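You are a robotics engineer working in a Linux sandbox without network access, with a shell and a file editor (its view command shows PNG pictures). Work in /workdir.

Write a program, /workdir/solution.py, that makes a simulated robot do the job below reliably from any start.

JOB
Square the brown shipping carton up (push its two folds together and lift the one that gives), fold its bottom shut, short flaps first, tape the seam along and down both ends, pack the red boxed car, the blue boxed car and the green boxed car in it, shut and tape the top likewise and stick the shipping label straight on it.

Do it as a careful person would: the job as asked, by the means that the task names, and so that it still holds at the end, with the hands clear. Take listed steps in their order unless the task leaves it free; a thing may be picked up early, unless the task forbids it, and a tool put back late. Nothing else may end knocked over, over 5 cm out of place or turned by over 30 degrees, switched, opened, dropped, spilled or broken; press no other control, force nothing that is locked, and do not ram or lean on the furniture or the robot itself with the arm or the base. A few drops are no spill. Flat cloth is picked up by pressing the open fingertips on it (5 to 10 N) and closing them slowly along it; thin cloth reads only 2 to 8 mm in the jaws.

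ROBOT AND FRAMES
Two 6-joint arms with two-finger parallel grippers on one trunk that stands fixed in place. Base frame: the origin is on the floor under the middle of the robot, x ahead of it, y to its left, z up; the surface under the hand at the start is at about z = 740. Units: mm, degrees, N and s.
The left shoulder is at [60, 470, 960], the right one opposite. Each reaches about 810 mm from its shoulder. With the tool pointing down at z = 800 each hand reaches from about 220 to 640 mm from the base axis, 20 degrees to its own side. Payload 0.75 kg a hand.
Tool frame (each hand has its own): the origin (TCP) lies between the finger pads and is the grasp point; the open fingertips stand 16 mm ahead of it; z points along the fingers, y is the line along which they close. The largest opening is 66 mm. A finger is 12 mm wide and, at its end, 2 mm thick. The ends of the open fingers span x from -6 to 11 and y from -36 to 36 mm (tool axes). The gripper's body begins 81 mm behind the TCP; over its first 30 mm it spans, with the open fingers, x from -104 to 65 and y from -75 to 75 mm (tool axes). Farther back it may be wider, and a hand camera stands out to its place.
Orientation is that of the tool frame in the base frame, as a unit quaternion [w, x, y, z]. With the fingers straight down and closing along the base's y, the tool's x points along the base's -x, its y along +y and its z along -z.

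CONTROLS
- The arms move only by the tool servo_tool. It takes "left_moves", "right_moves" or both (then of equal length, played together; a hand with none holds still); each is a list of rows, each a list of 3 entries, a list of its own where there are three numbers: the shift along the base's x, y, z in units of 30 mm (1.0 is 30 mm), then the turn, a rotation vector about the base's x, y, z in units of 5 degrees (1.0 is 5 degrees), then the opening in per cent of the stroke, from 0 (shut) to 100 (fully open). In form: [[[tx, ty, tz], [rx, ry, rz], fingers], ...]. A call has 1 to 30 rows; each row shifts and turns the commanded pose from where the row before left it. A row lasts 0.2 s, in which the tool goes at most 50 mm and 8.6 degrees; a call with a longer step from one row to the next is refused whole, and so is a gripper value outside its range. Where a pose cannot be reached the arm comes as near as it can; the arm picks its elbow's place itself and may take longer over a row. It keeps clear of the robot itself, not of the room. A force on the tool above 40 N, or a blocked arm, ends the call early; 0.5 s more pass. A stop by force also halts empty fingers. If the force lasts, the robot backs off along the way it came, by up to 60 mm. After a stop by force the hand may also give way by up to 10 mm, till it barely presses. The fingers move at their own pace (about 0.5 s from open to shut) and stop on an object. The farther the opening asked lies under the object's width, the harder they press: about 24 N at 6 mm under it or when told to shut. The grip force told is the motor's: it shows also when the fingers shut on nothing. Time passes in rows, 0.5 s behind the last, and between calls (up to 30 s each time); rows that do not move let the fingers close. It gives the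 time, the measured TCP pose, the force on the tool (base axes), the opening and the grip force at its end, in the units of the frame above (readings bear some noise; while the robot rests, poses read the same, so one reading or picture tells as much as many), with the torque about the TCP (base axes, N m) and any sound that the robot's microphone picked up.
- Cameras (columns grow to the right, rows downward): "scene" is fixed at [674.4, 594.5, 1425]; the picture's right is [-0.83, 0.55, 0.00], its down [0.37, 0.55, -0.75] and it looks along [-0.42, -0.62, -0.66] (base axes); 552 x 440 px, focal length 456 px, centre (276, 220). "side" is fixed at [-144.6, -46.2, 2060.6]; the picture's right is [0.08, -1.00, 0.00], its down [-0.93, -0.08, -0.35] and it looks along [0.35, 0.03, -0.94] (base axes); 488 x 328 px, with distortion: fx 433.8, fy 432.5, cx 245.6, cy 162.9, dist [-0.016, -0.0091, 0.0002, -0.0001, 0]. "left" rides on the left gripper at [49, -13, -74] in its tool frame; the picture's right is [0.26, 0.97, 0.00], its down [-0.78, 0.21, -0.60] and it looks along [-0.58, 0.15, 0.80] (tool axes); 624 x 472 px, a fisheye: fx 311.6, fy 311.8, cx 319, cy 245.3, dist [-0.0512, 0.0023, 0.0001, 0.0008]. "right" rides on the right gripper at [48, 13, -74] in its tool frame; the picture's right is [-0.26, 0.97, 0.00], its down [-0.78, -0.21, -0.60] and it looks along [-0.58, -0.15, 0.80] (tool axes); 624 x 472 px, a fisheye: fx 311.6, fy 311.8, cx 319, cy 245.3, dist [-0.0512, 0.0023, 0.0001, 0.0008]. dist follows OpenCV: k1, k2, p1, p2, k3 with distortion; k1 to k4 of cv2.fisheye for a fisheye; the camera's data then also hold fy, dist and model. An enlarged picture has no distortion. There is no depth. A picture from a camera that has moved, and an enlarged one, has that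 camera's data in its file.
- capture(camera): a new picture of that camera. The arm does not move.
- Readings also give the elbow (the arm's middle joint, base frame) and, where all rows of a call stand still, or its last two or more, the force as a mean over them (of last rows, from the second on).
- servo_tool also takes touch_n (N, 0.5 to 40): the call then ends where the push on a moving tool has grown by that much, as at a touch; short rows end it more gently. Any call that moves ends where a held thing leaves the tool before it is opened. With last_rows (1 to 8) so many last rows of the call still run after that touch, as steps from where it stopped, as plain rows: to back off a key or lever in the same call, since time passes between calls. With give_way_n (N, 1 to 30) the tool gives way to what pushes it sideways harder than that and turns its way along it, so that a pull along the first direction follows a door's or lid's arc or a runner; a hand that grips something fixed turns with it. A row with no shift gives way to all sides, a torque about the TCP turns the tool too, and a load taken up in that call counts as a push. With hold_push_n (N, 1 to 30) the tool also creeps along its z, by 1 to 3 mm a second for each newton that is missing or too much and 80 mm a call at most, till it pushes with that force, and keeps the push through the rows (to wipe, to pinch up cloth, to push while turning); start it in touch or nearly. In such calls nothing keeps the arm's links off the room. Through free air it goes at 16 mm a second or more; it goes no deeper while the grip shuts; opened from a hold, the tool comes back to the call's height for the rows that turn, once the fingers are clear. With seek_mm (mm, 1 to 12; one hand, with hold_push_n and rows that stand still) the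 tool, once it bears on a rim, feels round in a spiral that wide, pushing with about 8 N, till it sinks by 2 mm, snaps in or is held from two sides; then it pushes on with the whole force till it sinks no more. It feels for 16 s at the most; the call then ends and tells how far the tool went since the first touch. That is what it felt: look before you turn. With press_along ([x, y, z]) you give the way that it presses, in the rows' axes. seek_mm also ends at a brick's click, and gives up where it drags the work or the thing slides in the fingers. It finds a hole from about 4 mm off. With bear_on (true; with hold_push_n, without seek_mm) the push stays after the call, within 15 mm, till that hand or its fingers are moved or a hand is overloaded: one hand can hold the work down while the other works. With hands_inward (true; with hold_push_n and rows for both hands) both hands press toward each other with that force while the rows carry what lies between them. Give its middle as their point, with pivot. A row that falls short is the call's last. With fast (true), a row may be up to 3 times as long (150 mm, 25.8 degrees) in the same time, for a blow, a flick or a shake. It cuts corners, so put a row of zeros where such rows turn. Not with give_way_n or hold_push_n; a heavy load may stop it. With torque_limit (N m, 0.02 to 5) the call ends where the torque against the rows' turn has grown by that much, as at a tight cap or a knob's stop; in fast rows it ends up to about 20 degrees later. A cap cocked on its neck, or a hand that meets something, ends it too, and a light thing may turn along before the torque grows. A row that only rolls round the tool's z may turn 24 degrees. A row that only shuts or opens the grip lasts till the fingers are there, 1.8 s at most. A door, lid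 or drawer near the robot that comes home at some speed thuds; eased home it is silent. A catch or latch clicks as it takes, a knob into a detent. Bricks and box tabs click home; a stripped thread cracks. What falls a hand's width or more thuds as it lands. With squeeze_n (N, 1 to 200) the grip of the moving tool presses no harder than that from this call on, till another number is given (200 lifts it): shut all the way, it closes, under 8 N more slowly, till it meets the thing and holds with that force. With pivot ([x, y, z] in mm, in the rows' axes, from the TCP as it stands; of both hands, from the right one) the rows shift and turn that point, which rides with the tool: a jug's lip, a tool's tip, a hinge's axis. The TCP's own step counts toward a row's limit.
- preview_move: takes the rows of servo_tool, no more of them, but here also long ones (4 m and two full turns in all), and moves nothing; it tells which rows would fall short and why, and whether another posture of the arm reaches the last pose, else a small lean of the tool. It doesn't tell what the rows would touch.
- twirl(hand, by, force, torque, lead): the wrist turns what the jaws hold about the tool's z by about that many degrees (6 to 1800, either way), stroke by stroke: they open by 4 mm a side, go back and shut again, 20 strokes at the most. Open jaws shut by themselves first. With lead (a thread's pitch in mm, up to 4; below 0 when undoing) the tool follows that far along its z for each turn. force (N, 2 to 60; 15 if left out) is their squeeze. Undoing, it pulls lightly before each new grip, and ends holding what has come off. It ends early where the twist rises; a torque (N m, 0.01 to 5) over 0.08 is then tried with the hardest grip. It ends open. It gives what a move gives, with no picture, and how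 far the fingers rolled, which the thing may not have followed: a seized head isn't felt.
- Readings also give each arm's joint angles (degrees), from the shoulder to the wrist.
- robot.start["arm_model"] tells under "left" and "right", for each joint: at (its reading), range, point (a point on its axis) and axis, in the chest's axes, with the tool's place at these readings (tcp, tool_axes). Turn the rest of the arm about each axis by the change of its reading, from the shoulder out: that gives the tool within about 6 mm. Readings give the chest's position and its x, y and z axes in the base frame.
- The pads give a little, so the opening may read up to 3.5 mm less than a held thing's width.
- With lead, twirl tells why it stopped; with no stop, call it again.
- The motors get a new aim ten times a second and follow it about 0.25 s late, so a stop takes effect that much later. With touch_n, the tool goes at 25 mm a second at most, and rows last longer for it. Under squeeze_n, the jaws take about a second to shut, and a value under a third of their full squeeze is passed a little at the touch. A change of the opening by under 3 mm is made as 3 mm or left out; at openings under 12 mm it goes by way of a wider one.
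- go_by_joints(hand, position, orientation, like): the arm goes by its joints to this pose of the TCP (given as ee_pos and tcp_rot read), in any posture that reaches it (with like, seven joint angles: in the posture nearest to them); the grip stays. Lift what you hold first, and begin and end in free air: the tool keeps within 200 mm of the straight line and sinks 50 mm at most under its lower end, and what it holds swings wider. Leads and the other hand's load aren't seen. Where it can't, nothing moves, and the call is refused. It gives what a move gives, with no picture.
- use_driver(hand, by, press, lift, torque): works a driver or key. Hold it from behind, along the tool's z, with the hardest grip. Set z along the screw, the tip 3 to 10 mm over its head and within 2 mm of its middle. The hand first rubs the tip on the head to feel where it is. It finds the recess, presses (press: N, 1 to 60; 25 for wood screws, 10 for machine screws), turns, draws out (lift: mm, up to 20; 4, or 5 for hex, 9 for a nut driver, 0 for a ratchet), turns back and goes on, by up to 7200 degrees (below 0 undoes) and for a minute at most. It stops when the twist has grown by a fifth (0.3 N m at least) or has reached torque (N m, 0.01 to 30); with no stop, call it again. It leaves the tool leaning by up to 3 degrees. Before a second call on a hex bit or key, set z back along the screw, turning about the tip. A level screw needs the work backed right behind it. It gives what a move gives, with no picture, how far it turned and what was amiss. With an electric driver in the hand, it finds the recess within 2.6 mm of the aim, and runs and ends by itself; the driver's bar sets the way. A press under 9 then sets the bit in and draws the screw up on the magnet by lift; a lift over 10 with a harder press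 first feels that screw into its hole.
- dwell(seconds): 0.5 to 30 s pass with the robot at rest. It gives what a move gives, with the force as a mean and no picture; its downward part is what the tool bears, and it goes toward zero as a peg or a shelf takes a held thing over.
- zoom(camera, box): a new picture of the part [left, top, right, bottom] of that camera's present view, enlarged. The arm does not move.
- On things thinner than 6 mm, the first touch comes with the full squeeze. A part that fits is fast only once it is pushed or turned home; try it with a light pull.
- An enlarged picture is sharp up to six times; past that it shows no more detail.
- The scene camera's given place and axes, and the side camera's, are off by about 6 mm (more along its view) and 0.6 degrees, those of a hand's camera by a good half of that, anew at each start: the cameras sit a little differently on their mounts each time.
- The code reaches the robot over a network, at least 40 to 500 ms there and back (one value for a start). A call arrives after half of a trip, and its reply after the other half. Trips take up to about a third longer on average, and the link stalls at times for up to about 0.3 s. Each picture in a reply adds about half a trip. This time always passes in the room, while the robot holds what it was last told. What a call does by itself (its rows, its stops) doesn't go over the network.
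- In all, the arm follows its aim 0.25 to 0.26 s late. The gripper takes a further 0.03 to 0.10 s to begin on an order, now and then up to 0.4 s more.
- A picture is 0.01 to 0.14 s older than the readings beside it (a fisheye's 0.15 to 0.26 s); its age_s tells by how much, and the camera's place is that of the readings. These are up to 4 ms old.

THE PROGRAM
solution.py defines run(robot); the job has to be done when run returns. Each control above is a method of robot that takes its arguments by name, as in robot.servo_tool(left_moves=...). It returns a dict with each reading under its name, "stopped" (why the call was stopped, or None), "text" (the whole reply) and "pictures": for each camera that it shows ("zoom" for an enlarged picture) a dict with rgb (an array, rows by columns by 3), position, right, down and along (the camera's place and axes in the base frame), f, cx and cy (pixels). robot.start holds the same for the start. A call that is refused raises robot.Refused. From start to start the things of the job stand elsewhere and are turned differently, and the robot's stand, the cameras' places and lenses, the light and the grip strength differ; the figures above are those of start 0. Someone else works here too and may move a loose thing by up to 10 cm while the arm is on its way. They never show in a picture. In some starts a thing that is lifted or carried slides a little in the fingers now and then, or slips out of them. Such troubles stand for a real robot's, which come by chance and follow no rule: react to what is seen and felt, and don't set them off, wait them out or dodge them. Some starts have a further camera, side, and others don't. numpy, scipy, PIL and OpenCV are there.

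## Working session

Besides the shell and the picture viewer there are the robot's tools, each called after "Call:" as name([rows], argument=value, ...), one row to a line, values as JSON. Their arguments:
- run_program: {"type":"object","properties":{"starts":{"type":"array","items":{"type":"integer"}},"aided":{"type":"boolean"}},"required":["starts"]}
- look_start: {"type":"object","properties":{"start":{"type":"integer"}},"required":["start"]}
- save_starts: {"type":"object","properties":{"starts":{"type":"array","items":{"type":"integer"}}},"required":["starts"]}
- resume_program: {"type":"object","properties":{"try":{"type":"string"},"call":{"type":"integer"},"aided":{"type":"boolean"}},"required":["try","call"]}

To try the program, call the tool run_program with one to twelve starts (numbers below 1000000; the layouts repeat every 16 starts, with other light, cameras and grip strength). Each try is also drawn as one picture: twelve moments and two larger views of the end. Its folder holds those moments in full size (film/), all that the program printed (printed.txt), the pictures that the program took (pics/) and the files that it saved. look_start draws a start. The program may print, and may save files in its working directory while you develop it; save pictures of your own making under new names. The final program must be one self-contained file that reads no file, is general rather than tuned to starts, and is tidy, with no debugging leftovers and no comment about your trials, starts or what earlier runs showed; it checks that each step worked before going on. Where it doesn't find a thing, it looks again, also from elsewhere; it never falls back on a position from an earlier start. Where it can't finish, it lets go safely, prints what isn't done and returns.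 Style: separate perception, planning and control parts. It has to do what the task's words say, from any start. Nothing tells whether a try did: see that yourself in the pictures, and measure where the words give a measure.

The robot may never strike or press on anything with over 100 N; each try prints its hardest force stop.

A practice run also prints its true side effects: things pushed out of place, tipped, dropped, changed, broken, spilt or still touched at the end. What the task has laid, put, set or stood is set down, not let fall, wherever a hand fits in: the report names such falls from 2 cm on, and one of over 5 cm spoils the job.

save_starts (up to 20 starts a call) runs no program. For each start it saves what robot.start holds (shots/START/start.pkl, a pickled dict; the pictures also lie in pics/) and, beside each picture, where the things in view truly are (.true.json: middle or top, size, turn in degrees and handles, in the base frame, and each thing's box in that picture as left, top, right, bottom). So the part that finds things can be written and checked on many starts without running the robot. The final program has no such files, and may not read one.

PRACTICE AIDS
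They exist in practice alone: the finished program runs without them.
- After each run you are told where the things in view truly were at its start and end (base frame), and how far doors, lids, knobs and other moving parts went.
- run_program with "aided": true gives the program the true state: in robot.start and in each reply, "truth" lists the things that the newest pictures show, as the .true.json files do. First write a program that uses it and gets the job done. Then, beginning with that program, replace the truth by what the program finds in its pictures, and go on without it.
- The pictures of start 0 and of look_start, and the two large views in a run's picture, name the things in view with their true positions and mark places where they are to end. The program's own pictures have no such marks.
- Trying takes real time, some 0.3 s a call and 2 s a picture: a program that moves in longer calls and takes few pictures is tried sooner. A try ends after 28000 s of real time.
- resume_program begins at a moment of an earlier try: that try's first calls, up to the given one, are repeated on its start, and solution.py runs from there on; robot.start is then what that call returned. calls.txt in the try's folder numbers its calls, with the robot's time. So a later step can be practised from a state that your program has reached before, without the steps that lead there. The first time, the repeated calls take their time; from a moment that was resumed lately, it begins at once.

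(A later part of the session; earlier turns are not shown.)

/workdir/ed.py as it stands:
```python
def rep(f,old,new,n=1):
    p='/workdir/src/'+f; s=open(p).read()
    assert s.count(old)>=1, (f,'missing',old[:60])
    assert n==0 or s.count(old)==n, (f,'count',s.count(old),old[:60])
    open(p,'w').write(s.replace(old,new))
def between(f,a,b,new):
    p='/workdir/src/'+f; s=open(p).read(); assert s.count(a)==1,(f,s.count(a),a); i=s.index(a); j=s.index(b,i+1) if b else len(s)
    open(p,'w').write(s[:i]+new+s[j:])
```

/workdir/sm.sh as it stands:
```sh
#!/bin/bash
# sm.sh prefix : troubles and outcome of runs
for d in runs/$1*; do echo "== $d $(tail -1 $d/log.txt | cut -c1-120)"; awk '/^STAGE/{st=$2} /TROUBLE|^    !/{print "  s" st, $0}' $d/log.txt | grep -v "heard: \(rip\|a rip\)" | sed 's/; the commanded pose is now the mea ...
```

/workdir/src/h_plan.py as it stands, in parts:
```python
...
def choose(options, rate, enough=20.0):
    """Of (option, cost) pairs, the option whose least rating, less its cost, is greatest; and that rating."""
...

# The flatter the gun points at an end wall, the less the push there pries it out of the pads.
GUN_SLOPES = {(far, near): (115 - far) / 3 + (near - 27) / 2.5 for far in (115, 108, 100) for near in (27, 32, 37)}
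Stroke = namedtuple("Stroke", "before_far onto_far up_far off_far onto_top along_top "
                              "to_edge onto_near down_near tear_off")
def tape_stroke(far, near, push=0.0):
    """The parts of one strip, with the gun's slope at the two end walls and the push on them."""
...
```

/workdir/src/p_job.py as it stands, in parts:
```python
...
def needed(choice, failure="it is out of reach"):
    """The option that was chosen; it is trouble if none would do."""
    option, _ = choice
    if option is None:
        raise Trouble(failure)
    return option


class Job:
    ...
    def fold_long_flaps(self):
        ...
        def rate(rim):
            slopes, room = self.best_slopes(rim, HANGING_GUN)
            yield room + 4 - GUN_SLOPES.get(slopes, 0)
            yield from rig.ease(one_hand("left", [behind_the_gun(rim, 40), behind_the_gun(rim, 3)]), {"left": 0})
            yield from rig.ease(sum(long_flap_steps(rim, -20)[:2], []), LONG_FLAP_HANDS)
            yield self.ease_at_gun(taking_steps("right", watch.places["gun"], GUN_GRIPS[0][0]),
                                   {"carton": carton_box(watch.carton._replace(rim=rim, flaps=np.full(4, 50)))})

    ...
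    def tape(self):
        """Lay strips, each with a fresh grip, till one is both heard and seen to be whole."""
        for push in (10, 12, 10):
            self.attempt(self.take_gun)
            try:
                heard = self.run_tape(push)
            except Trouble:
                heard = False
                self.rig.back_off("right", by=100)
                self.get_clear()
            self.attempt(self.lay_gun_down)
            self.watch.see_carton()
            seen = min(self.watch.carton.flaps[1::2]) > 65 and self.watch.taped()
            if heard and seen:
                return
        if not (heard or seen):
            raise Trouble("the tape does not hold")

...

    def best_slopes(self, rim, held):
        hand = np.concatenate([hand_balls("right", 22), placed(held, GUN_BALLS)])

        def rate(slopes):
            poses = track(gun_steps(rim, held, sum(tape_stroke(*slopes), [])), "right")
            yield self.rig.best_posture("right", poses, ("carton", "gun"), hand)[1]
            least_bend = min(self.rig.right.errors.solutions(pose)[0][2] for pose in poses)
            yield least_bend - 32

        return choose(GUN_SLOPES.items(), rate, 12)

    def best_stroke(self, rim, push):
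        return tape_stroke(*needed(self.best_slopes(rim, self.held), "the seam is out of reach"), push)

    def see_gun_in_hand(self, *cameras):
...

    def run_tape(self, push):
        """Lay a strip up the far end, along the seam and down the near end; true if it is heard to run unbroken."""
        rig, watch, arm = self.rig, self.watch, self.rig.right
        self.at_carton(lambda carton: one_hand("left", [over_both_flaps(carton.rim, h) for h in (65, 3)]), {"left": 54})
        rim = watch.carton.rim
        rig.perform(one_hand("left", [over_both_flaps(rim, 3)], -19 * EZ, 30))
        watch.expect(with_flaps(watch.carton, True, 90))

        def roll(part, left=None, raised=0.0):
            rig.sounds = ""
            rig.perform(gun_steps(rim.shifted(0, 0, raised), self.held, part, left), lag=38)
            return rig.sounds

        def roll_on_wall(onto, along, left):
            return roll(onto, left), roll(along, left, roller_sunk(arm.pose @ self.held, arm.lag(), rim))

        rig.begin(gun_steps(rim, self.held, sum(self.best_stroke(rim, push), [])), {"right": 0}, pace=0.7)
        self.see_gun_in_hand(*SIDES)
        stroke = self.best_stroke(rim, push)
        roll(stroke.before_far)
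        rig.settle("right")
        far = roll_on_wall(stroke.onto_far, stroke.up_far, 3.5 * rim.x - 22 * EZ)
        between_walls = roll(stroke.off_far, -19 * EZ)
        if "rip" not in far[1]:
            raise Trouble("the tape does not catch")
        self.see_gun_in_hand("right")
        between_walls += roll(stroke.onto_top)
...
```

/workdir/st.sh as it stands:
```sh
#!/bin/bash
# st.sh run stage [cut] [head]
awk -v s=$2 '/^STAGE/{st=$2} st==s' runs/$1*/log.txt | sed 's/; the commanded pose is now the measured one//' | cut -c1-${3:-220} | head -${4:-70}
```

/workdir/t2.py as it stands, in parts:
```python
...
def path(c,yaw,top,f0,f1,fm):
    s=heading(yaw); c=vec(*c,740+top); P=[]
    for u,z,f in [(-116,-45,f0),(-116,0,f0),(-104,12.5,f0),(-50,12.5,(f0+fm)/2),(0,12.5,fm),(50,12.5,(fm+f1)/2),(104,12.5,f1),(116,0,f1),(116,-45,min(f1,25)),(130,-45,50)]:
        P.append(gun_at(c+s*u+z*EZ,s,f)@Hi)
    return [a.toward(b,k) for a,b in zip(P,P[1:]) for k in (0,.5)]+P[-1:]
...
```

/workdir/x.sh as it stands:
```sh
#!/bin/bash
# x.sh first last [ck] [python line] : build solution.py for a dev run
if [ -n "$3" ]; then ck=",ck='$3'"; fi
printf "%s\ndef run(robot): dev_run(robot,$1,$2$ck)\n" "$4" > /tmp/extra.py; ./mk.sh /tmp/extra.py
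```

Call:
resume_program(try="runs/122_start82", call=626, aided=true)

```text
start 82: the program ran to its end; ended at 1865 s after 246 calls; force stops 0; side effects: none; picture: runs/124_start82/film.png
truly, at the start (base frame, mm): brown shipping carton middle [384.0, 182.0, 742.0], turned -58.0 degrees; red boxed car middle [266.0, 432.0, 761.0], turned 66.0 degrees; brown shipping carton inside top [344.0, 157.0, 816.0], turned -58.0 degrees; blue boxed car middle [566.0, 397.0, 761.0], turned 73.0 degrees; green boxed car middle [435.0, 401.0, 761.0], turned 145.0 degrees; shipping label middle [587.0, -175.0, 815.0], turned -87.0 degrees; brown shipping carton back bottom flap middle [383.0, 11.0, 751.0], turned to 0.0 degrees (shut 90.0, open 0.0); brown shipping carton front bottom flap middle [308.0, 135.0, 742.0], turned to 0.0 degrees (shut 90.0, open 0.0); brown shipping carton left bottom flap middle [296.0, 160.0, 748.0], turned to 0.0 degrees (shut 90.0, open 0.0); brown shipping carton back wall middle [460.0, 58.0, 751.0], turned to 178.0 degrees (shut 90.0, open 0.0); brown shipping carton left wall middle [370.0, 205.0, 748.0], turned to 2.0 degrees (shut 90.0, open 0.0); red tape gun middle [339.0, -209.0, 769.0], turned -68.0 degrees; brown shipping carton back top flap middle [537.0, 105.0, 751.0], turned to 0.0 degrees (shut 90.0, open 0.0); brown shipping carton front top flap middle [461.0, 229.0, 742.0], turned to 0.0 degrees (shut 90.0, open 0.0); brown shipping carton left top flap middle [443.0, 250.0, 748.0], turned to 0.0 degrees (shut 90.0, open 0.0); label feeder middle [612.0, -174.0, 777.0], turned -87.0 degrees
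truly, at the end (base frame, mm): brown shipping carton middle [342.0, -77.0, 795.0], turned 151.0 degrees; red boxed car middle [434.0, -42.0, 769.0], turned 59.0 degrees; blue boxed car middle [313.0, 20.0, 769.0], turned -117.0 degrees; green boxed car middle [377.0, -14.0, 765.0], turned 61.0 degrees; shipping label middle [587.0, -175.0, 815.0], turned -87.0 degrees; brown shipping carton left top flap middle [434.0, -42.0, 844.0], turned to 90.0 degrees (shut 90.0, open 0.0); brown shipping carton left wall middle [467.0, -60.0, 795.0], turned to 89.9 degrees (shut 90.0, open 0.0); brown shipping carton right top flap middle [320.0, 20.0, 844.0], turned to 90.0 degrees (shut 90.0, open 0.0); brown shipping carton right wall middle [288.0, 38.0, 795.0], turned to 89.9 degrees (shut 90.0, open 0.0); label feeder middle [612.0, -174.0, 777.0], turned -87.0 degrees; brown shipping carton front top flap middle [359.0, -44.0, 848.0], turned to 90.2 degrees (shut 90.0, open 0.0); brown shipping carton back top flap middle [395.0, 21.0, 848.0], turned to 90.3 degrees (shut 90.0, open 0.0); brown shipping carton left bottom flap middle [434.0, -42.0, 745.0], turned to 89.7 degrees (shut 90.0, open 0.0); red tape gun middle [402.0, -318.0, 769.0], turned -30.0 degrees; brown shipping carton front bottom flap middle [359.0, -44.0, 742.0], turned to 90.0 degrees (shut 90.0, open 0.0); brown shipping carton back wall middle [413.0, 54.0, 795.0], turned to 90.1 degrees (shut 90.0, open 0.0)
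truly, parts that move: brown shipping carton back bottom flap turns from 90 (shut) to 0 (open) degrees: 0 at the start, -2.6 to 90.3 on the way, 90 at the end; brown shipping carton front bottom flap turns from 90 (shut) to 0 (open) degrees: 0 at the start, 0 to 90.3 on the way, 90 at the end; brown shipping carton left bottom flap turns from 90 (shut) to 0 (open) degrees: 0 at the start, -11.2 to 134.7 on the way, 89.7 at the end; brown shipping carton back wall turns from 90 (shut) to 0 (open) degrees: 178 at the start, 45 to 178 on the way, 90.1 at the end; brown shipping carton left wall turns from 90 (shut) to 0 (open) degrees: 2 at the start, 2 to 135 on the way, 89.9 at the end; brown shipping carton back top flap turns from 90 (shut) to 0 (open) degrees: 0 at the start, -43.9 to 90.3 on the way, 90.3 at the end; brown shipping carton front top flap turns from 90 (shut) to 0 (open) degrees: 0 at the start, -44.5 to 90.3 on the way, 90.2 at the end; brown shipping carton left top flap turns from 90 (shut) to 0 (open) degrees: 0 at the start, -0.1 to 133.7 on the way, 90 at the end
```

```bash
cd /workdir && ./st.sh 124_start82 12 200 200 | grep -v "heard: rip'\|heard: rip, rip\|do run_tape\|reach_for\|lift\|set_down" | head -70
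```

```text
STAGE 12 taping the top call 626 clock 1366.6 cpu 2
  fit stayed tape 0630r (402,-333,740)-30 d [ 1.6  1.7 -0.1] a0.78 err(10,-1,0) 1 tilt0
   grip right 0 21.8 33.1N
  fit carton_stayed card 0644l (384,-12,848)-31 d [ 2.8 -2.7  0.8] a0.86 
  chose best_slopes [115 27] -1
  rated best_slopes [115 27] -0 -1
  tight run_tape right -0 1 feeder body step2.0 (21,46,49,43,71,-36)
  fit in_hand tape 0651l,0652r (581,-106,953)158 d [ 1.1  1.9 -3.3  1.5] a0.62 err(36,13,-13) -1 tilt86
  chose best_slopes [115 27] 1
  rated best_slopes [115 27] 1 8
   do roll 2602 #654 (0,-1,0) (-2,-3,-4)
    ! 659 servo_tool  ['heard: rip, snap, rip']
   do roll 2602 #659 (-4,-4,-3) (12,-9,1)
    ! 660 servo_tool  ['heard: snap, rip']
   do roll 2602 #661 (12,-8,9) (12,-8,12)
   do roll 2602 #663 (6,-7,6) (4,-4,8)
  fit in_hand tape 0664r (557,-82,956)152 d [ 1.6 -0.2 -0.7  1.7] a0.69 err(35,7,-13) 1 tilt89
   do roll 2602 #670 (2,-6,2) (5,-9,2) (6,-13,2) (3,-13,-1) (-2,-7,-1) (-2,-7,-1)
   do roll 2602 #675 (-1,-6,0) (1,-2,4)
   do roll 2602 #685 (2,-2,5) (15,-9,10) (12,-7,11) (12,-6,14) (11,-8,14)
   do roll 2602 #687 (4,-5,14) (-10,2,8)
   do roll 2602 #689 (-11,1,7) (-11,2,6)
    ! 693 servo_tool  ['heard: snap']
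   do roll 2602 #693 (6,-7,9) (5,-3,12) (5,-7,10) (4,-6,11)
  heard False
  carton 0703l,0705r (379,-6,848)-30 d (-2,4,0) (80,91,80,91) skew-1 a0.75 | bbf=90 btf=90.3 fbf=90 ftf=90.2 lbf=89.7 ltf=90 lw=89.9 rbf=89.7 rtf=90 err(2,1) 1
  vote taped tape 0703l,0705r 0.91
  vote taped tape 0707l 0.95
  vote taped tape 0709r 0.95
  fit stayed tape 0713r (402,-331,740)-30 d [ 2.2  3.8 -0. ] a0.77 err(10,-1,0) 1 tilt0
   grip right 0 21.8 32.7N
  fit carton_stayed card 0724l (382,-8,848)-30 d [ 2.4 -2.3 -0.4] a0.82 
  chose best_slopes [115 27] -1
  rated best_slopes [115 27] -1 1
  tight run_tape right -1 1 feeder body step2.0 (22,49,43,43,74,-35)
  fit in_hand tape 0731l,0732r (582,-96,953)160 d [ 0.3  1.  -3.1  1.3] a0.62 err(35,14,-13) -1 tilt86
  chose best_slopes [115 27] 1
  rated best_slopes [115 27] 1 8
   do roll 2602 #734 (3,0,4) (0,-5,-4)
    ! 739 servo_tool  ['heard: rip, snap, rip']
   do roll 2602 #739 (-4,2,-3) (12,-8,2)
    ! 740 servo_tool  ['heard: snap, rip']
   do roll 2602 #741 (12,-7,9) (12,-8,13)
   do roll 2602 #743 (6,-6,8) (3,-3,10)
  fit in_hand tape 0744r (559,-74,954)155 d [ 1.8  0.7 -0.6  2. ] a0.70 err(36,9,-14) 1 tilt89
    ! 748 servo_tool  ['heard: snap, rip']
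   do roll 2602 #750 (-2,-4,5) (0,-6,4) (7,-13,2) (2,-15,-1) (-1,-9,-1) (-1,-9,-1)
   do roll 2602 #757 (1,-7,0) (2,-2,4)
   do roll 2602 #767 (1,-3,5) (17,-6,15) (12,-9,11) (13,-7,16) (13,-6,16)
   do roll 2602 #769 (7,-5,16) (-12,5,7)
   do roll 2602 #771 (-15,2,6) (-15,2,3)
    ! 774 servo_tool  ['heard: snap']
   do roll 2602 #775 (8,-6,11) (5,-5,16) (5,-6,11) (5,-5,10)
  heard False
  carton 0784l,0786r (381,-5,848)-30 d (1,0,0) (80,95,80,88) skew-2 a0.75 | bbf=90 btf=90.3 fbf=90 ftf=90.2 lbf=89.7 ltf=90 lw=89.9 rbf=89.7 rtf=90 err(2,4) -0
  vote taped tape 0784l,0786r 0.95
  vote taped tape 0788l 0.95
  vote taped tape 0790r 0.95
  fit stayed tape 0795r (400,-334,740)-30 d [ 0.   1.5 -0.3] a0.77 err(11,0,0) 2 tilt0
   grip right 0 21.8 32.9N
  fit carton_stayed card 0805l (383,-10,848)-30 d [ 2.3 -4.8 -0.1] a0.80 
  chose best_slopes [115 27] -1
  rated best_slopes [115 27] -1 -0
  tight run_tape right -1 1 feeder body step2.0 (22,49,43,42,74,-35)
  fit in_hand tape 0812l,0813r (582,-96,952)163 d [ 0.2  2.  -4.   1.3] a0.62 err(36,15,-14) 1 tilt86
  chose best_slopes [115 27] 1
  rated best_slopes [115 27] 1 9
   do roll 2602 #815 (4,-2,5) (0,-7,-3)
   do roll 2602 #820 (-4,0,-2) (7,-4,-5)
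   do roll 2602 #822 (10,-5,1) (13,-4,10)
```

```bash
cd /workdir && cat > /tmp/e.py <<'E'
import sys; sys.path.insert(0,'/workdir')
from ed import *
rep('h_plan.py','''# The flatter the gun points at an end wall, the less the push there pries it out of the pads.
GUN_SLOPES = {(far, near): (115 - far) / 3 + (near - 27) / 2.5 for far in (115, 108, 100) for near in (27, 32, 37)}
Stroke =''','''def gun_slopes(favoured=115):
    """The slopes at the two end walls, with costs: the flatter the gun points at a wall, the less it is pried loose."""
    return {(far, near): abs(favoured - far) / 3 + (near - 27) / 2.5 for far in (115, 108, 100) for near in (27, 32, 37)}


Stroke =''')
rep('p_job.py','GUN_SLOPES.get(slopes, 0)','gun_slopes().get(slopes, 0)')
rep('p_job.py','''        for push in (10, 12, 10):
''','''        for push, slope in ((10, 115), (12, 108), (12, 115)):
''')
rep('p_job.py','heard = self.run_tape(push)','heard = self.run_tape(push, slope)')
rep('p_job.py','def best_slopes(self, rim, held):','def best_slopes(self, rim, held, favoured=115):')
rep('p_job.py','choose(GUN_SLOPES.items(), rate, 12)','choose(gun_slopes(favoured).items(), rate, 12)')
rep('p_job.py','''    def best_stroke(self, rim, push):
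        return tape_stroke(*needed(self.best_slopes(rim, self.held), "the seam is out of reach"), push)
''','''    def best_stroke(self, rim, push, slope):
        return tape_stroke(*needed(self.best_slopes(rim, self.held, slope), "the seam is out of reach"), push)
''')
rep('p_job.py','def run_tape(self, push):','def run_tape(self, push, slope):')
rep('p_job.py','sum(self.best_stroke(rim, push), [])','sum(self.best_stroke(rim, push, slope), [])')
rep('p_job.py','stroke = self.best_stroke(rim, push)','stroke = self.best_stroke(rim, push, slope)')
E
python3 /tmp/e.py; awk 'length>120{print FILENAME": "FNR}' src/[a-z]_*.py; ./x.sh 0 99 ""; (python3 dry.py 2 > /tmp/d2.txt 2>&1 &  python3 dry.py 4 > /tmp/d4.txt 2>&1; wait); cat /tmp/d2.txt /tmp/d4.txt | cut -c1-200
```

```text
src/h_plan.py: 372
2 1362s cpu262 
4 1325s cpu280 
```

```bash
cd /workdir && cat > /tmp/e.py <<'E'
import sys; sys.path.insert(0,'/workdir')
from ed import *
rep('h_plan.py','''    return {(far, near): abs(favoured - far) / 3 + (near - 27) / 2.5 for far in (115, 108, 100) for near in (27, 32, 37)}
''','''    return {(far, near): abs(favoured - far) / 3 + (near - 27) / 2.5
            for far in (115, 108, 100) for near in (27, 32, 37)}
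''')
E
python3 /tmp/e.py; ./x.sh 0 99 ""
```

```text
(no output)
```

Call:
run_program(starts=[88,92,93,94,95,90], aided=true)

```text
start 88: the program ran to its end; ended at 1924 s after 774 calls; force stops 0; side effects: none; picture: runs/125_start88/film.png
truly, at the start (base frame, mm): brown shipping carton middle [378.0, 77.0, 742.0], turned -94.0 degrees; red boxed car middle [311.0, 351.0, 761.0], turned -67.0 degrees; brown shipping carton inside top [331.0, 80.0, 816.0], turned -94.0 degrees; blue boxed car middle [420.0, 283.0, 761.0], turned 87.0 degrees; green boxed car middle [566.0, 316.0, 761.0], turned 82.0 degrees; shipping label middle [557.0, -245.0, 815.0], turned -60.0 degrees; brown shipping carton back bottom flap middle [279.0, -62.0, 751.0], turned to 0.0 degrees (shut 90.0, open 0.0); brown shipping carton back wall middle [369.0, -67.0, 751.0], turned to 178.0 degrees (shut 90.0, open 0.0); brown shipping carton front bottom flap middle [288.0, 83.0, 742.0], turned to 0.0 degrees (shut 90.0, open 0.0); brown shipping carton left bottom flap middle [294.0, 110.0, 748.0], turned to 0.0 degrees (shut 90.0, open 0.0); brown shipping carton left wall middle [380.0, 105.0, 748.0], turned to 2.0 degrees (shut 90.0, open 0.0); brown shipping carton back top flap middle [459.0, -73.0, 751.0], turned to 0.0 degrees (shut 90.0, open 0.0); brown shipping carton front top flap middle [468.0, 71.0, 742.0], turned to 0.0 degrees (shut 90.0, open 0.0); brown shipping carton left top flap middle [466.0, 99.0, 748.0], turned to 0.0 degrees (shut 90.0, open 0.0); red tape gun middle [354.0, -334.0, 769.0], turned -70.0 degrees
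truly, at the end (base frame, mm): brown shipping carton middle [334.0, -93.0, 795.0], turned 152.0 degrees; red boxed car middle [424.0, -57.0, 769.0], turned -115.0 degrees; brown shipping carton inside top [369.0, -28.0, 748.0], turned 152.0 degrees; blue boxed car middle [306.0, 4.0, 769.0], turned 65.0 degrees; green boxed car middle [365.0, -32.0, 767.0], turned 61.0 degrees; shipping label middle [358.0, -53.0, 850.0], turned 62.0 degrees; red tape gun middle [355.0, -332.0, 769.0], turned -69.0 degrees; guide pillar middle [355.0, -595.0, 775.0], turned -90.0 degrees; guide pillar middle [355.0, -655.0, 775.0], turned -90.0 degrees; cavity insert middle [435.0, -600.0, 753.0], turned 86.0 degrees; cavity insert middle [510.0, -600.0, 753.0], turned -87.0 degrees; cavity insert middle [435.0, -675.0, 753.0], turned -90.0 degrees; brown shipping carton front top flap middle [351.0, -60.0, 848.0], turned to 90.2 degrees (shut 90.0, open 0.0); cavity insert middle [510.0, -675.0, 753.0], turned 94.0 degrees; label feeder middle [580.0, -232.0, 777.0], turned -60.0 degrees; clamp bar middle [330.0, -755.0, 746.0], turned -3.0 degrees
truly, parts that move: brown shipping carton back bottom flap turns from 90 (shut) to 0 (open) degrees: 0 at the start, -1.8 to 90.3 on the way, 90 at the end; brown shipping carton back wall turns from 90 (shut) to 0 (open) degrees: 178 at the start, 45 to 178 on the way, 90 at the end; brown shipping carton front bottom flap turns from 90 (shut) to 0 (open) degrees: 0 at the start, 0 to 90.3 on the way, 90 at the end; brown shipping carton left bottom flap turns from 90 (shut) to 0 (open) degrees: 0 at the start, -10.8 to 134.5 on the way, 89.7 at the end; brown shipping carton left wall turns from 90 (shut) to 0 (open) degrees: 2 at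 the start, 2 to 135 on the way, 90 at the end; brown shipping carton back top flap turns from 90 (shut) to 0 (open) degrees: 0 at the start, -44.5 to 90.4 on the way, 90.2 at the end; brown shipping carton front top flap turns from 90 (shut) to 0 (open) degrees: 0 at the start, -45.7 to 90.3 on the way, 90.2 at the end; brown shipping carton left top flap turns from 90 (shut) to 0 (open) degrees: 0 at the start, -0.1 to 133.9 on the way, 89.9 at the end

start 92: the program ran to its end; ended at 1675 s after 737 calls; force stops 0; side effects: none; picture: runs/125_start92/film.png
truly, at the start (base frame, mm): brown shipping carton middle [374.0, -5.0, 742.0], turned -97.0 degrees; red boxed car middle [241.0, 247.0, 761.0], turned -84.0 degrees; brown shipping carton inside top [327.0, 0.0, 816.0], turned -97.0 degrees; blue boxed car middle [469.0, 177.0, 761.0], turned 89.0 degrees; green boxed car middle [442.0, 316.0, 761.0], turned 145.0 degrees; shipping label middle [527.0, -355.0, 815.0], turned -97.0 degrees; brown shipping carton left wall middle [377.0, 22.0, 748.0], turned to 2.0 degrees (shut 90.0, open 0.0); brown shipping carton left bottom flap middle [292.0, 32.0, 748.0], turned to 0.0 degrees (shut 90.0, open 0.0); brown shipping carton left top flap middle [463.0, 12.0, 748.0], turned to 0.0 degrees (shut 90.0, open 0.0); brown shipping carton front bottom flap middle [284.0, 5.0, 742.0], turned to 0.0 degrees (shut 90.0, open 0.0); brown shipping carton front top flap middle [463.0, -15.0, 742.0], turned to 0.0 degrees (shut 90.0, open 0.0); brown shipping carton back bottom flap middle [268.0, -139.0, 751.0], turned to 0.0 degrees (shut 90.0, open 0.0); brown shipping carton back wall middle [357.0, -149.0, 751.0], turned to 178.0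 degrees (shut 90.0, open 0.0); brown shipping carton back top flap middle [447.0, -159.0, 751.0], turned to 0.0 degrees (shut 90.0, open 0.0); carton leaflet middle [668.0, 9.0, 873.0], turned -92.0 degrees
truly, at the end (base frame, mm): brown shipping carton middle [312.0, -111.0, 795.0], turned 151.0 degrees; red boxed car middle [410.0, -75.0, 769.0], turned -124.0 degrees; brown shipping carton inside top [348.0, -46.0, 748.0], turned 151.0 degrees; blue boxed car middle [292.0, -12.0, 769.0], turned 61.0 degrees; green boxed car middle [349.0, -49.0, 765.0], turned 62.0 degrees; shipping label middle [335.0, -73.0, 850.0], turned 62.0 degrees; red tape gun middle [339.0, -386.0, 769.0], turned -65.0 degrees; guide pillar middle [305.0, -645.0, 775.0], turned -90.0 degrees; cavity insert middle [385.0, -650.0, 753.0], turned 86.0 degrees; label feeder middle [553.0, -358.0, 777.0], turned -97.0 degrees; guide pillar middle [305.0, -705.0, 775.0], turned -90.0 degrees; cavity insert middle [460.0, -650.0, 753.0], turned -87.0 degrees; brown shipping carton front top flap middle [330.0, -79.0, 848.0], turned to 90.2 degrees (shut 90.0, open 0.0); brown shipping carton left top flap middle [405.0, -78.0, 844.0], turned to 89.8 degrees (shut 90.0, open 0.0); cavity insert middle [385.0, -725.0, 753.0], turned -90.0 degrees; brown shipping carton left wall middle [437.0, -96.0, 795.0], turned to 90.0 degrees (shut 90.0, open 0.0)
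truly, parts that move: brown shipping carton left wall turns from 90 (shut) to 0 (open) degrees: 2 at the start, 2 to 135 on the way, 90 at the end; brown shipping carton left bottom flap turns from 90 (shut) to 0 (open) degrees: 0 at the start, -10.9 to 134.4 on the way, 89.7 at the end; brown shipping carton left top flap turns from 90 (shut) to 0 (open) degrees: 0 at the start, 0 to 133.9 on the way, 89.8 at the end; brown shipping carton front bottom flap turns from 90 (shut) to 0 (open) degrees: 0 at the start, -0.2 to 90.3 on the way, 90 at the end; brown shipping carton front top flap turns from 90 (shut) to 0 (open) degrees: 0 at the start, -44.1 to 90.3 on the way, 90.2 at the end; brown shipping carton back bottom flap turns from 90 (shut) to 0 (open) degrees: 0 at the start, -2.2 to 90.3 on the way, 90 at the end; brown shipping carton back wall turns from 90 (shut) to 0 (open) degrees: 178 at the start, 45 to 178 on the way, 90 at the end; brown shipping carton back top flap turns from 90 (shut) to 0 (open) degrees: 0 at the start, -46.7 to 90.3 on the way, 90.1 at the end

start 93: the program ran to its end; ended at 1789 s after 765 calls; force stops 0; side effects: none; picture: runs/125_start93/film.png
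truly, at the start (base frame, mm): brown shipping carton middle [459.0, 152.0, 742.0], turned -115.0 degrees; red boxed car middle [278.0, 318.0, 761.0], turned 112.0 degrees; brown shipping carton inside top [417.0, 172.0, 816.0], turned -115.0 degrees; blue boxed car middle [385.0, 369.0, 761.0], turned -90.0 degrees; green boxed car middle [575.0, 412.0, 761.0], turned 74.0 degrees; shipping label middle [502.0, -175.0, 815.0], turned -66.0 degrees; brown shipping carton back bottom flap middle [317.0, 58.0, 751.0], turned to 0.0 degrees (shut 90.0, open 0.0); brown shipping carton back wall middle [399.0, 20.0, 751.0], turned to 178.0 degrees (shut 90.0, open 0.0); brown shipping carton back top flap middle [481.0, -17.0, 751.0], turned to 0.0 degrees (shut 90.0, open 0.0); brown shipping carton front bottom flap middle [377.0, 189.0, 742.0], turned to 0.0 degrees (shut 90.0, open 0.0); brown shipping carton left bottom flap middle [392.0, 213.0, 748.0], turned to 0.0 degrees (shut 90.0, open 0.0); brown shipping carton left wall middle [471.0, 177.0, 748.0], turned to 2.0 degrees (shut 90.0, open 0.0); label feeder middle [526.0, -165.0, 777.0], turned -66.0 degrees; red tape gun middle [316.0, -272.0, 769.0], turned -68.0 degrees; brown shipping carton front top flap middle [541.0, 115.0, 742.0], turned to 0.0 degrees (shut 90.0, open 0.0); brown shipping carton left top flap middle [549.0, 141.0, 748.0], turned to 0.0 degrees (shut 90.0, open 0.0)
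truly, at the end (base frame, mm): brown shipping carton middle [277.0, 3.0, 795.0], turned 140.0 degrees; red boxed car middle [376.0, 20.0, 769.0], turned 49.0 degrees; brown shipping carton inside top [325.0, 60.0, 748.0], turned 140.0 degrees; blue boxed car middle [269.0, 100.0, 769.0], turned -126.0 degrees; green boxed car middle [319.0, 54.0, 765.0], turned 51.0 degrees; shipping label middle [305.0, 35.0, 850.0], turned 51.0 degrees; guide pillar middle [305.0, -545.0, 775.0], turned -90.0 degrees; red tape gun middle [331.0, -273.0, 769.0], turned -67.0 degrees; guide pillar middle [305.0, -605.0, 775.0], turned -90.0 degrees; cavity insert middle [385.0, -550.0, 753.0], turned 86.0 degrees; cavity insert middle [460.0, -550.0, 753.0], turned -87.0 degrees; cavity insert middle [385.0, -625.0, 753.0], turned -90.0 degrees; brown shipping carton right top flap middle [275.0, 101.0, 844.0], turned to 89.9 degrees (shut 90.0, open 0.0); cavity insert middle [460.0, -625.0, 753.0], turned 94.0 degrees; brown shipping carton right wall middle [247.0, 125.0, 795.0], turned to 90.0 degrees (shut 90.0, open 0.0); brown shipping carton back top flap middle [349.0, 88.0, 848.0], turned to 90.2 degrees (shut 90.0, open 0.0)
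truly, parts that move: brown shipping carton back bottom flap turns from 90 (shut) to 0 (open) degrees: 0 at the start, -2.3 to 90.3 on the way, 90 at the end; brown shipping carton back wall turns from 90 (shut) to 0 (open) degrees: 178 at the start, 45 to 178 on the way, 90 at the end; brown shipping carton back top flap turns from 90 (shut) to 0 (open) degrees: 0 at the start, -45.1 to 90.4 on the way, 90.2 at the end; brown shipping carton front bottom flap turns from 90 (shut) to 0 (open) degrees: 0 at the start, -0.7 to 90.3 on the way, 90 at the end; brown shipping carton left bottom flap turns from 90 (shut) to 0 (open) degrees: 0 at the start, -11.9 to 134 on the way, 89.7 at the end; brown shipping carton left wall turns from 90 (shut) to 0 (open) degrees: 2 at the start, 2 to 135 on the way, 90 at the end; brown shipping carton front top flap turns from 90 (shut) to 0 (open) degrees: 0 at the start, -44.2 to 90.3 on the way, 90.2 at the end; brown shipping carton left top flap turns from 90 (shut) to 0 (open) degrees: 0 at the start, -0.2 to 133.9 on the way, 89.9 at the end

start 94: the program ran to its end; ended at 1905 s after 864 calls; force stops 0; side effects: none; picture: runs/125_start94/film.png
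truly, at the start (base frame, mm): brown shipping carton middle [361.0, 111.0, 742.0], turned -101.0 degrees; red boxed car middle [266.0, 329.0, 761.0], turned -86.0 degrees; brown shipping carton inside top [315.0, 121.0, 816.0], turned -101.0 degrees; blue boxed car middle [458.0, 335.0, 761.0], turned -95.0 degrees; green boxed car middle [548.0, 107.0, 761.0], turned -98.0 degrees; shipping label middle [497.0, -310.0, 815.0], turned -62.0 degrees; brown shipping carton back wall middle [332.0, -31.0, 751.0], turned to 178.0 degrees (shut 90.0, open 0.0); brown shipping carton back top flap middle [421.0, -48.0, 751.0], turned to 0.0 degrees (shut 90.0, open 0.0); brown shipping carton back bottom flap middle [244.0, -13.0, 751.0], turned to 0.0 degrees (shut 90.0, open 0.0); brown shipping carton front top flap middle [449.0, 94.0, 742.0], turned to 0.0 degrees (shut 90.0, open 0.0); brown shipping carton left top flap middle [451.0, 121.0, 748.0], turned to 0.0 degrees (shut 90.0, open 0.0); brown shipping carton left wall middle [366.0, 138.0, 748.0], turned to 2.0 degrees (shut 90.0, open 0.0); brown shipping carton front bottom flap middle [273.0, 129.0, 742.0], turned to 0.0 degrees (shut 90.0, open 0.0); brown shipping carton left bottom flap middle [282.0, 155.0, 748.0], turned to 0.0 degrees (shut 90.0, open 0.0); red tape gun middle [309.0, -312.0, 769.0], turned -73.0 degrees; label feeder middle [520.0, -297.0, 777.0], turned -62.0 degrees
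truly, at the end (base frame, mm): brown shipping carton middle [332.0, -109.0, 795.0], turned 150.0 degrees; red boxed car middle [427.0, -81.0, 769.0], turned -126.0 degrees; brown shipping carton inside top [369.0, -45.0, 748.0], turned 150.0 degrees; blue boxed car middle [309.0, -11.0, 769.0], turned -116.0 degrees; green boxed car middle [370.0, -45.0, 765.0], turned -122.0 degrees; shipping label middle [353.0, -71.0, 850.0], turned 62.0 degrees; red tape gun middle [310.0, -317.0, 769.0], turned -82.0 degrees; guide pillar middle [305.0, -595.0, 775.0], turned -90.0 degrees; cavity insert middle [385.0, -600.0, 753.0], turned 86.0 degrees; guide pillar middle [305.0, -655.0, 775.0], turned -90.0 degrees; cavity insert middle [460.0, -600.0, 753.0], turned -87.0 degrees; label feeder middle [520.0, -297.0, 777.0], turned -62.0 degrees; cavity insert middle [385.0, -675.0, 753.0], turned -90.0 degrees; brown shipping carton front top flap middle [351.0, -77.0, 848.0], turned to 90.2 degrees (shut 90.0, open 0.0); cavity insert middle [460.0, -675.0, 753.0], turned 94.0 degrees; brown shipping carton left top flap middle [426.0, -77.0, 844.0], turned to 89.9 degrees (shut 90.0, open 0.0)
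truly, parts that move: brown shipping carton back wall turns from 90 (shut) to 0 (open) degrees: 178 at the start, 45 to 178 on the way, 90.1 at the end; brown shipping carton back top flap turns from 90 (shut) to 0 (open) degrees: 0 at the start, -47.4 to 90.4 on the way, 90.2 at the end; brown shipping carton back bottom flap turns from 90 (shut) to 0 (open) degrees: 0 at the start, -1 to 90.3 on the way, 90 at the end; brown shipping carton front top flap turns from 90 (shut) to 0 (open) degrees: 0 at the start, -43.1 to 90.3 on the way, 90.2 at the end; brown shipping carton left top flap turns from 90 (shut) to 0 (open) degrees: 0 at the start, -0.3 to 134.9 on the way, 89.9 at the end; brown shipping carton left wall turns from 90 (shut) to 0 (open) degrees: 2 at the start, 2 to 135 on the way, 89.9 at the end; brown shipping carton front bottom flap turns from 90 (shut) to 0 (open) degrees: 0 at the start, 0 to 90.3 on the way, 90 at the end; brown shipping carton left bottom flap turns from 90 (shut) to 0 (open) degrees: 0 at the start, -9.2 to 133.8 on the way, 89.7 at the end

start 95: the program ran to its end; ended at 1736 s after 736 calls; force stops 0; side effects: none; picture: runs/125_start95/film.png
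truly, at the start (base frame, mm): brown shipping carton middle [457.0, 145.0, 742.0], turned -103.0 degrees; red boxed car middle [367.0, 376.0, 761.0], turned -109.0 degrees; brown shipping carton inside top [411.0, 156.0, 816.0], turned -103.0 degrees; blue boxed car middle [466.0, 371.0, 761.0], turned -89.0 degrees; green boxed car middle [628.0, 326.0, 761.0], turned -43.0 degrees; shipping label middle [639.0, -302.0, 815.0], turned -127.0 degrees; brown shipping carton back bottom flap middle [335.0, 25.0, 751.0], turned to 0.0 degrees (shut 90.0, open 0.0); brown shipping carton back wall middle [423.0, 4.0, 751.0], turned to 178.0 degrees (shut 90.0, open 0.0); brown shipping carton front bottom flap middle [369.0, 166.0, 742.0], turned to 0.0 degrees (shut 90.0, open 0.0); brown shipping carton left bottom flap middle [379.0, 192.0, 748.0], turned to 0.0 degrees (shut 90.0, open 0.0); brown shipping carton back top flap middle [511.0, -17.0, 751.0], turned to 0.0 degrees (shut 90.0, open 0.0); brown shipping carton left wall middle [463.0, 172.0, 748.0], turned to 2.0 degrees (shut 90.0, open 0.0); brown shipping carton front top flap middle [544.0, 124.0, 742.0], turned to 0.0 degrees (shut 90.0, open 0.0); brown shipping carton left top flap middle [547.0, 152.0, 748.0], turned to 0.0 degrees (shut 90.0, open 0.0); red tape gun middle [481.0, -297.0, 769.0], turned -84.0 degrees
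truly, at the end (base frame, mm): brown shipping carton middle [330.0, -112.0, 795.0], turned 150.0 degrees; red boxed car middle [423.0, -80.0, 769.0], turned -126.0 degrees; brown shipping carton inside top [367.0, -47.0, 748.0], turned 150.0 degrees; blue boxed car middle [308.0, -15.0, 769.0], turned -119.0 degrees; green boxed car middle [366.0, -46.0, 767.0], turned -120.0 degrees; shipping label middle [354.0, -75.0, 850.0], turned 60.0 degrees; guide pillar middle [405.0, -545.0, 775.0], turned -90.0 degrees; guide pillar middle [405.0, -605.0, 775.0], turned -90.0 degrees; red tape gun middle [496.0, -327.0, 769.0], turned -101.0 degrees; cavity insert middle [485.0, -550.0, 753.0], turned 86.0 degrees; cavity insert middle [485.0, -625.0, 753.0], turned -90.0 degrees; brown shipping carton front top flap middle [349.0, -80.0, 848.0], turned to 90.2 degrees (shut 90.0, open 0.0); cavity insert middle [560.0, -550.0, 753.0], turned -87.0 degrees; clamp bar middle [380.0, -705.0, 746.0], turned -3.0 degrees; brown shipping carton left top flap middle [424.0, -80.0, 844.0], turned to 89.9 degrees (shut 90.0, open 0.0); cavity insert middle [560.0, -625.0, 753.0], turned 94.0 degrees
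truly, parts that move: brown shipping carton back bottom flap turns from 90 (shut) to 0 (open) degrees: 0 at the start, -1.8 to 90.3 on the way, 90 at the end; brown shipping carton back wall turns from 90 (shut) to 0 (open) degrees: 178 at the start, 45 to 178 on the way, 90 at the end; brown shipping carton front bottom flap turns from 90 (shut) to 0 (open) degrees: 0 at the start, -1.6 to 90.3 on the way, 90 at the end; brown shipping carton left bottom flap turns from 90 (shut) to 0 (open) degrees: 0 at the start, -10.8 to 134.7 on the way, 89.7 at the end; brown shipping carton back top flap turns from 90 (shut) to 0 (open) degrees: 0 at the start, -46 to 90.4 on the way, 90.2 at the end; brown shipping carton left wall turns from 90 (shut) to 0 (open) degrees: 2 at the start, 2 to 135 on the way, 90 at the end; brown shipping carton front top flap turns from 90 (shut) to 0 (open) degrees: 0 at the start, -44.2 to 90.3 on the way, 90.2 at the end; brown shipping carton left top flap turns from 90 (shut) to 0 (open) degrees: 0 at the start, -0.4 to 134.1 on the way, 89.9 at the end

start 90: the program ran to its end; ended at 1873 s after 741 calls; force stops 0; side effects: none; picture: runs/125_start90/film.png
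truly, at the start (base frame, mm): brown shipping carton middle [382.0, 57.0, 742.0], turned -90.0 degrees; red boxed car middle [361.0, 307.0, 761.0], turned 109.0 degrees; brown shipping carton inside top [335.0, 57.0, 816.0], turned -90.0 degrees; blue boxed car middle [472.0, 301.0, 761.0], turned -92.0 degrees; green boxed car middle [662.0, 250.0, 761.0], turned -142.0 degrees; shipping label middle [531.0, -282.0, 815.0], turned -99.0 degrees; brown shipping carton back wall middle [381.0, -88.0, 751.0], turned to 178.0 degrees (shut 90.0, open 0.0); brown shipping carton back bottom flap middle [291.0, -87.0, 751.0], turned to 0.0 degrees (shut 90.0, open 0.0); brown shipping carton back top flap middle [471.0, -88.0, 751.0], turned to 0.0 degrees (shut 90.0, open 0.0); brown shipping carton front bottom flap middle [292.0, 57.0, 742.0], turned to 0.0 degrees (shut 90.0, open 0.0); brown shipping carton left wall middle [382.0, 85.0, 748.0], turned to 2.0 degrees (shut 90.0, open 0.0); brown shipping carton left bottom flap middle [296.0, 85.0, 748.0], turned to 0.0 degrees (shut 90.0, open 0.0); brown shipping carton front top flap middle [472.0, 57.0, 742.0], turned to 0.0 degrees (shut 90.0, open 0.0); brown shipping carton left top flap middle [468.0, 84.0, 748.0], turned to 0.0 degrees (shut 90.0, open 0.0); label feeder middle [557.0, -286.0, 777.0], turned -99.0 degrees; red tape gun middle [358.0, -366.0, 769.0], turned -70.0 degrees
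truly, at the end (base frame, mm): brown shipping carton middle [342.0, -121.0, 795.0], turned 150.0 degrees; red boxed car middle [320.0, -21.0, 769.0], turned -121.0 degrees; brown shipping carton inside top [379.0, -56.0, 748.0], turned 150.0 degrees; blue boxed car middle [439.0, -84.0, 769.0], turned 65.0 degrees; green boxed car middle [379.0, -54.0, 765.0], turned -119.0 degrees; shipping label middle [361.0, -84.0, 850.0], turned 62.0 degrees; red tape gun middle [359.0, -369.0, 769.0], turned -70.0 degrees; guide pillar middle [355.0, -645.0, 775.0], turned -90.0 degrees; guide pillar middle [355.0, -705.0, 775.0], turned -90.0 degrees; cavity insert middle [435.0, -650.0, 753.0], turned 86.0 degrees; brown shipping carton front top flap middle [360.0, -88.0, 848.0], turned to 90.1 degrees (shut 90.0, open 0.0); label feeder middle [557.0, -286.0, 777.0], turned -99.0 degrees; brown shipping carton left top flap middle [435.0, -88.0, 844.0], turned to 89.8 degrees (shut 90.0, open 0.0); cavity insert middle [510.0, -650.0, 753.0], turned -87.0 degrees; cavity insert middle [435.0, -725.0, 753.0], turned -90.0 degrees; brown shipping carton left wall middle [467.0, -106.0, 795.0], turned to 89.9 degrees (shut 90.0, open 0.0)
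truly, parts that move: brown shipping carton back wall turns from 90 (shut) to 0 (open) degrees: 178 at the start, 45 to 178 on the way, 90.1 at the end; brown shipping carton back bottom flap turns from 90 (shut) to 0 (open) degrees: 0 at the start, -2.3 to 90.3 on the way, 90 at the end; brown shipping carton back top flap turns from 90 (shut) to 0 (open) degrees: 0 at the start, -44.1 to 90.3 on the way, 90.1 at the end; brown shipping carton front bottom flap turns from 90 (shut) to 0 (open) degrees: 0 at the start, 0 to 90.3 on the way, 90 at the end; brown shipping carton left wall turns from 90 (shut) to 0 (open) degrees: 2 at the start, 2 to 135 on the way, 89.9 at the end; brown shipping carton left bottom flap turns from 90 (shut) to 0 (open) degrees: 0 at the start, -12.2 to 135.1 on the way, 89.7 at the end; brown shipping carton front top flap turns from 90 (shut) to 0 (open) degrees: 0 at the start, -43.7 to 90.3 on the way, 90.1 at the end; brown shipping carton left top flap turns from 90 (shut) to 0 (open) degrees: 0 at the start, -0.1 to 134.3 on the way, 89.8 at the end
```

```bash
cd /workdir; ./sm.sh 125 220 12
```

```text
== runs/125_start88 END call 774 clock 1923.9 cpu 400
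  s5     ! 270 servo_tool stopped in row 9 (right hand): the held thing left the tool []
  s5   TROUBLE 270 stopped in row 9 (right hand): the held thing left the tool @ tape:2546 attempt:2139 take_gun:2573 lift:2227 perf:2974 perform:1726
  s5     ! 340 servo_tool  ['heard: snap']
  s12     ! 670 servo_tool  ['heard: snap']
== runs/125_start90 END call 741 clock 1872.6 cpu 328
  s5     ! 298 servo_tool  ['heard: snap']
  s12     ! 656 servo_tool  ['heard: snap']
== runs/125_start92 END call 737 clock 1674.5 cpu 310
  s5     ! 295 servo_tool  ['heard: snap']
  s12     ! 652 servo_tool  ['heard: snap']
== runs/125_start93 END call 765 clock 1788.8 cpu 377
  s5     ! 323 servo_tool  ['heard: snap']
  s12     ! 649 servo_tool  ['heard: snap']
== runs/125_start94 END call 864 clock 1905.1 cpu 327
  s2   TROUBLE 111 its folds do not give @  run:3057 square_up:2292 push_folds:2387
  s5     ! 342 servo_tool  ['heard: snap']
  s7   TROUBLE 448 the red car slips in the fingers @ run:3057 pack:2673 pack_car:2741 stow_car:2758 check_hold:2751
  s7   TROUBLE 480 the red car slips in the fingers @ run:3057 pack:2673 pack_car:2741 stow_car:2758 check_hold:2751
  s12     ! 753 servo_tool  ['heard: snap']
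== runs/125_start95 END call 736 clock 1735.6 cpu 308
  s5     ! 313 servo_tool  ['heard: snap']
  s12     ! 638 servo_tool  ['heard: snap']
  s12     ! 653 servo_tool  ["left hand out of reach, approached as far as the arm can: row 19 (row 19: the arm would meet the robot's body; short by 8.0 mm and 5.0 degrees)"]
```

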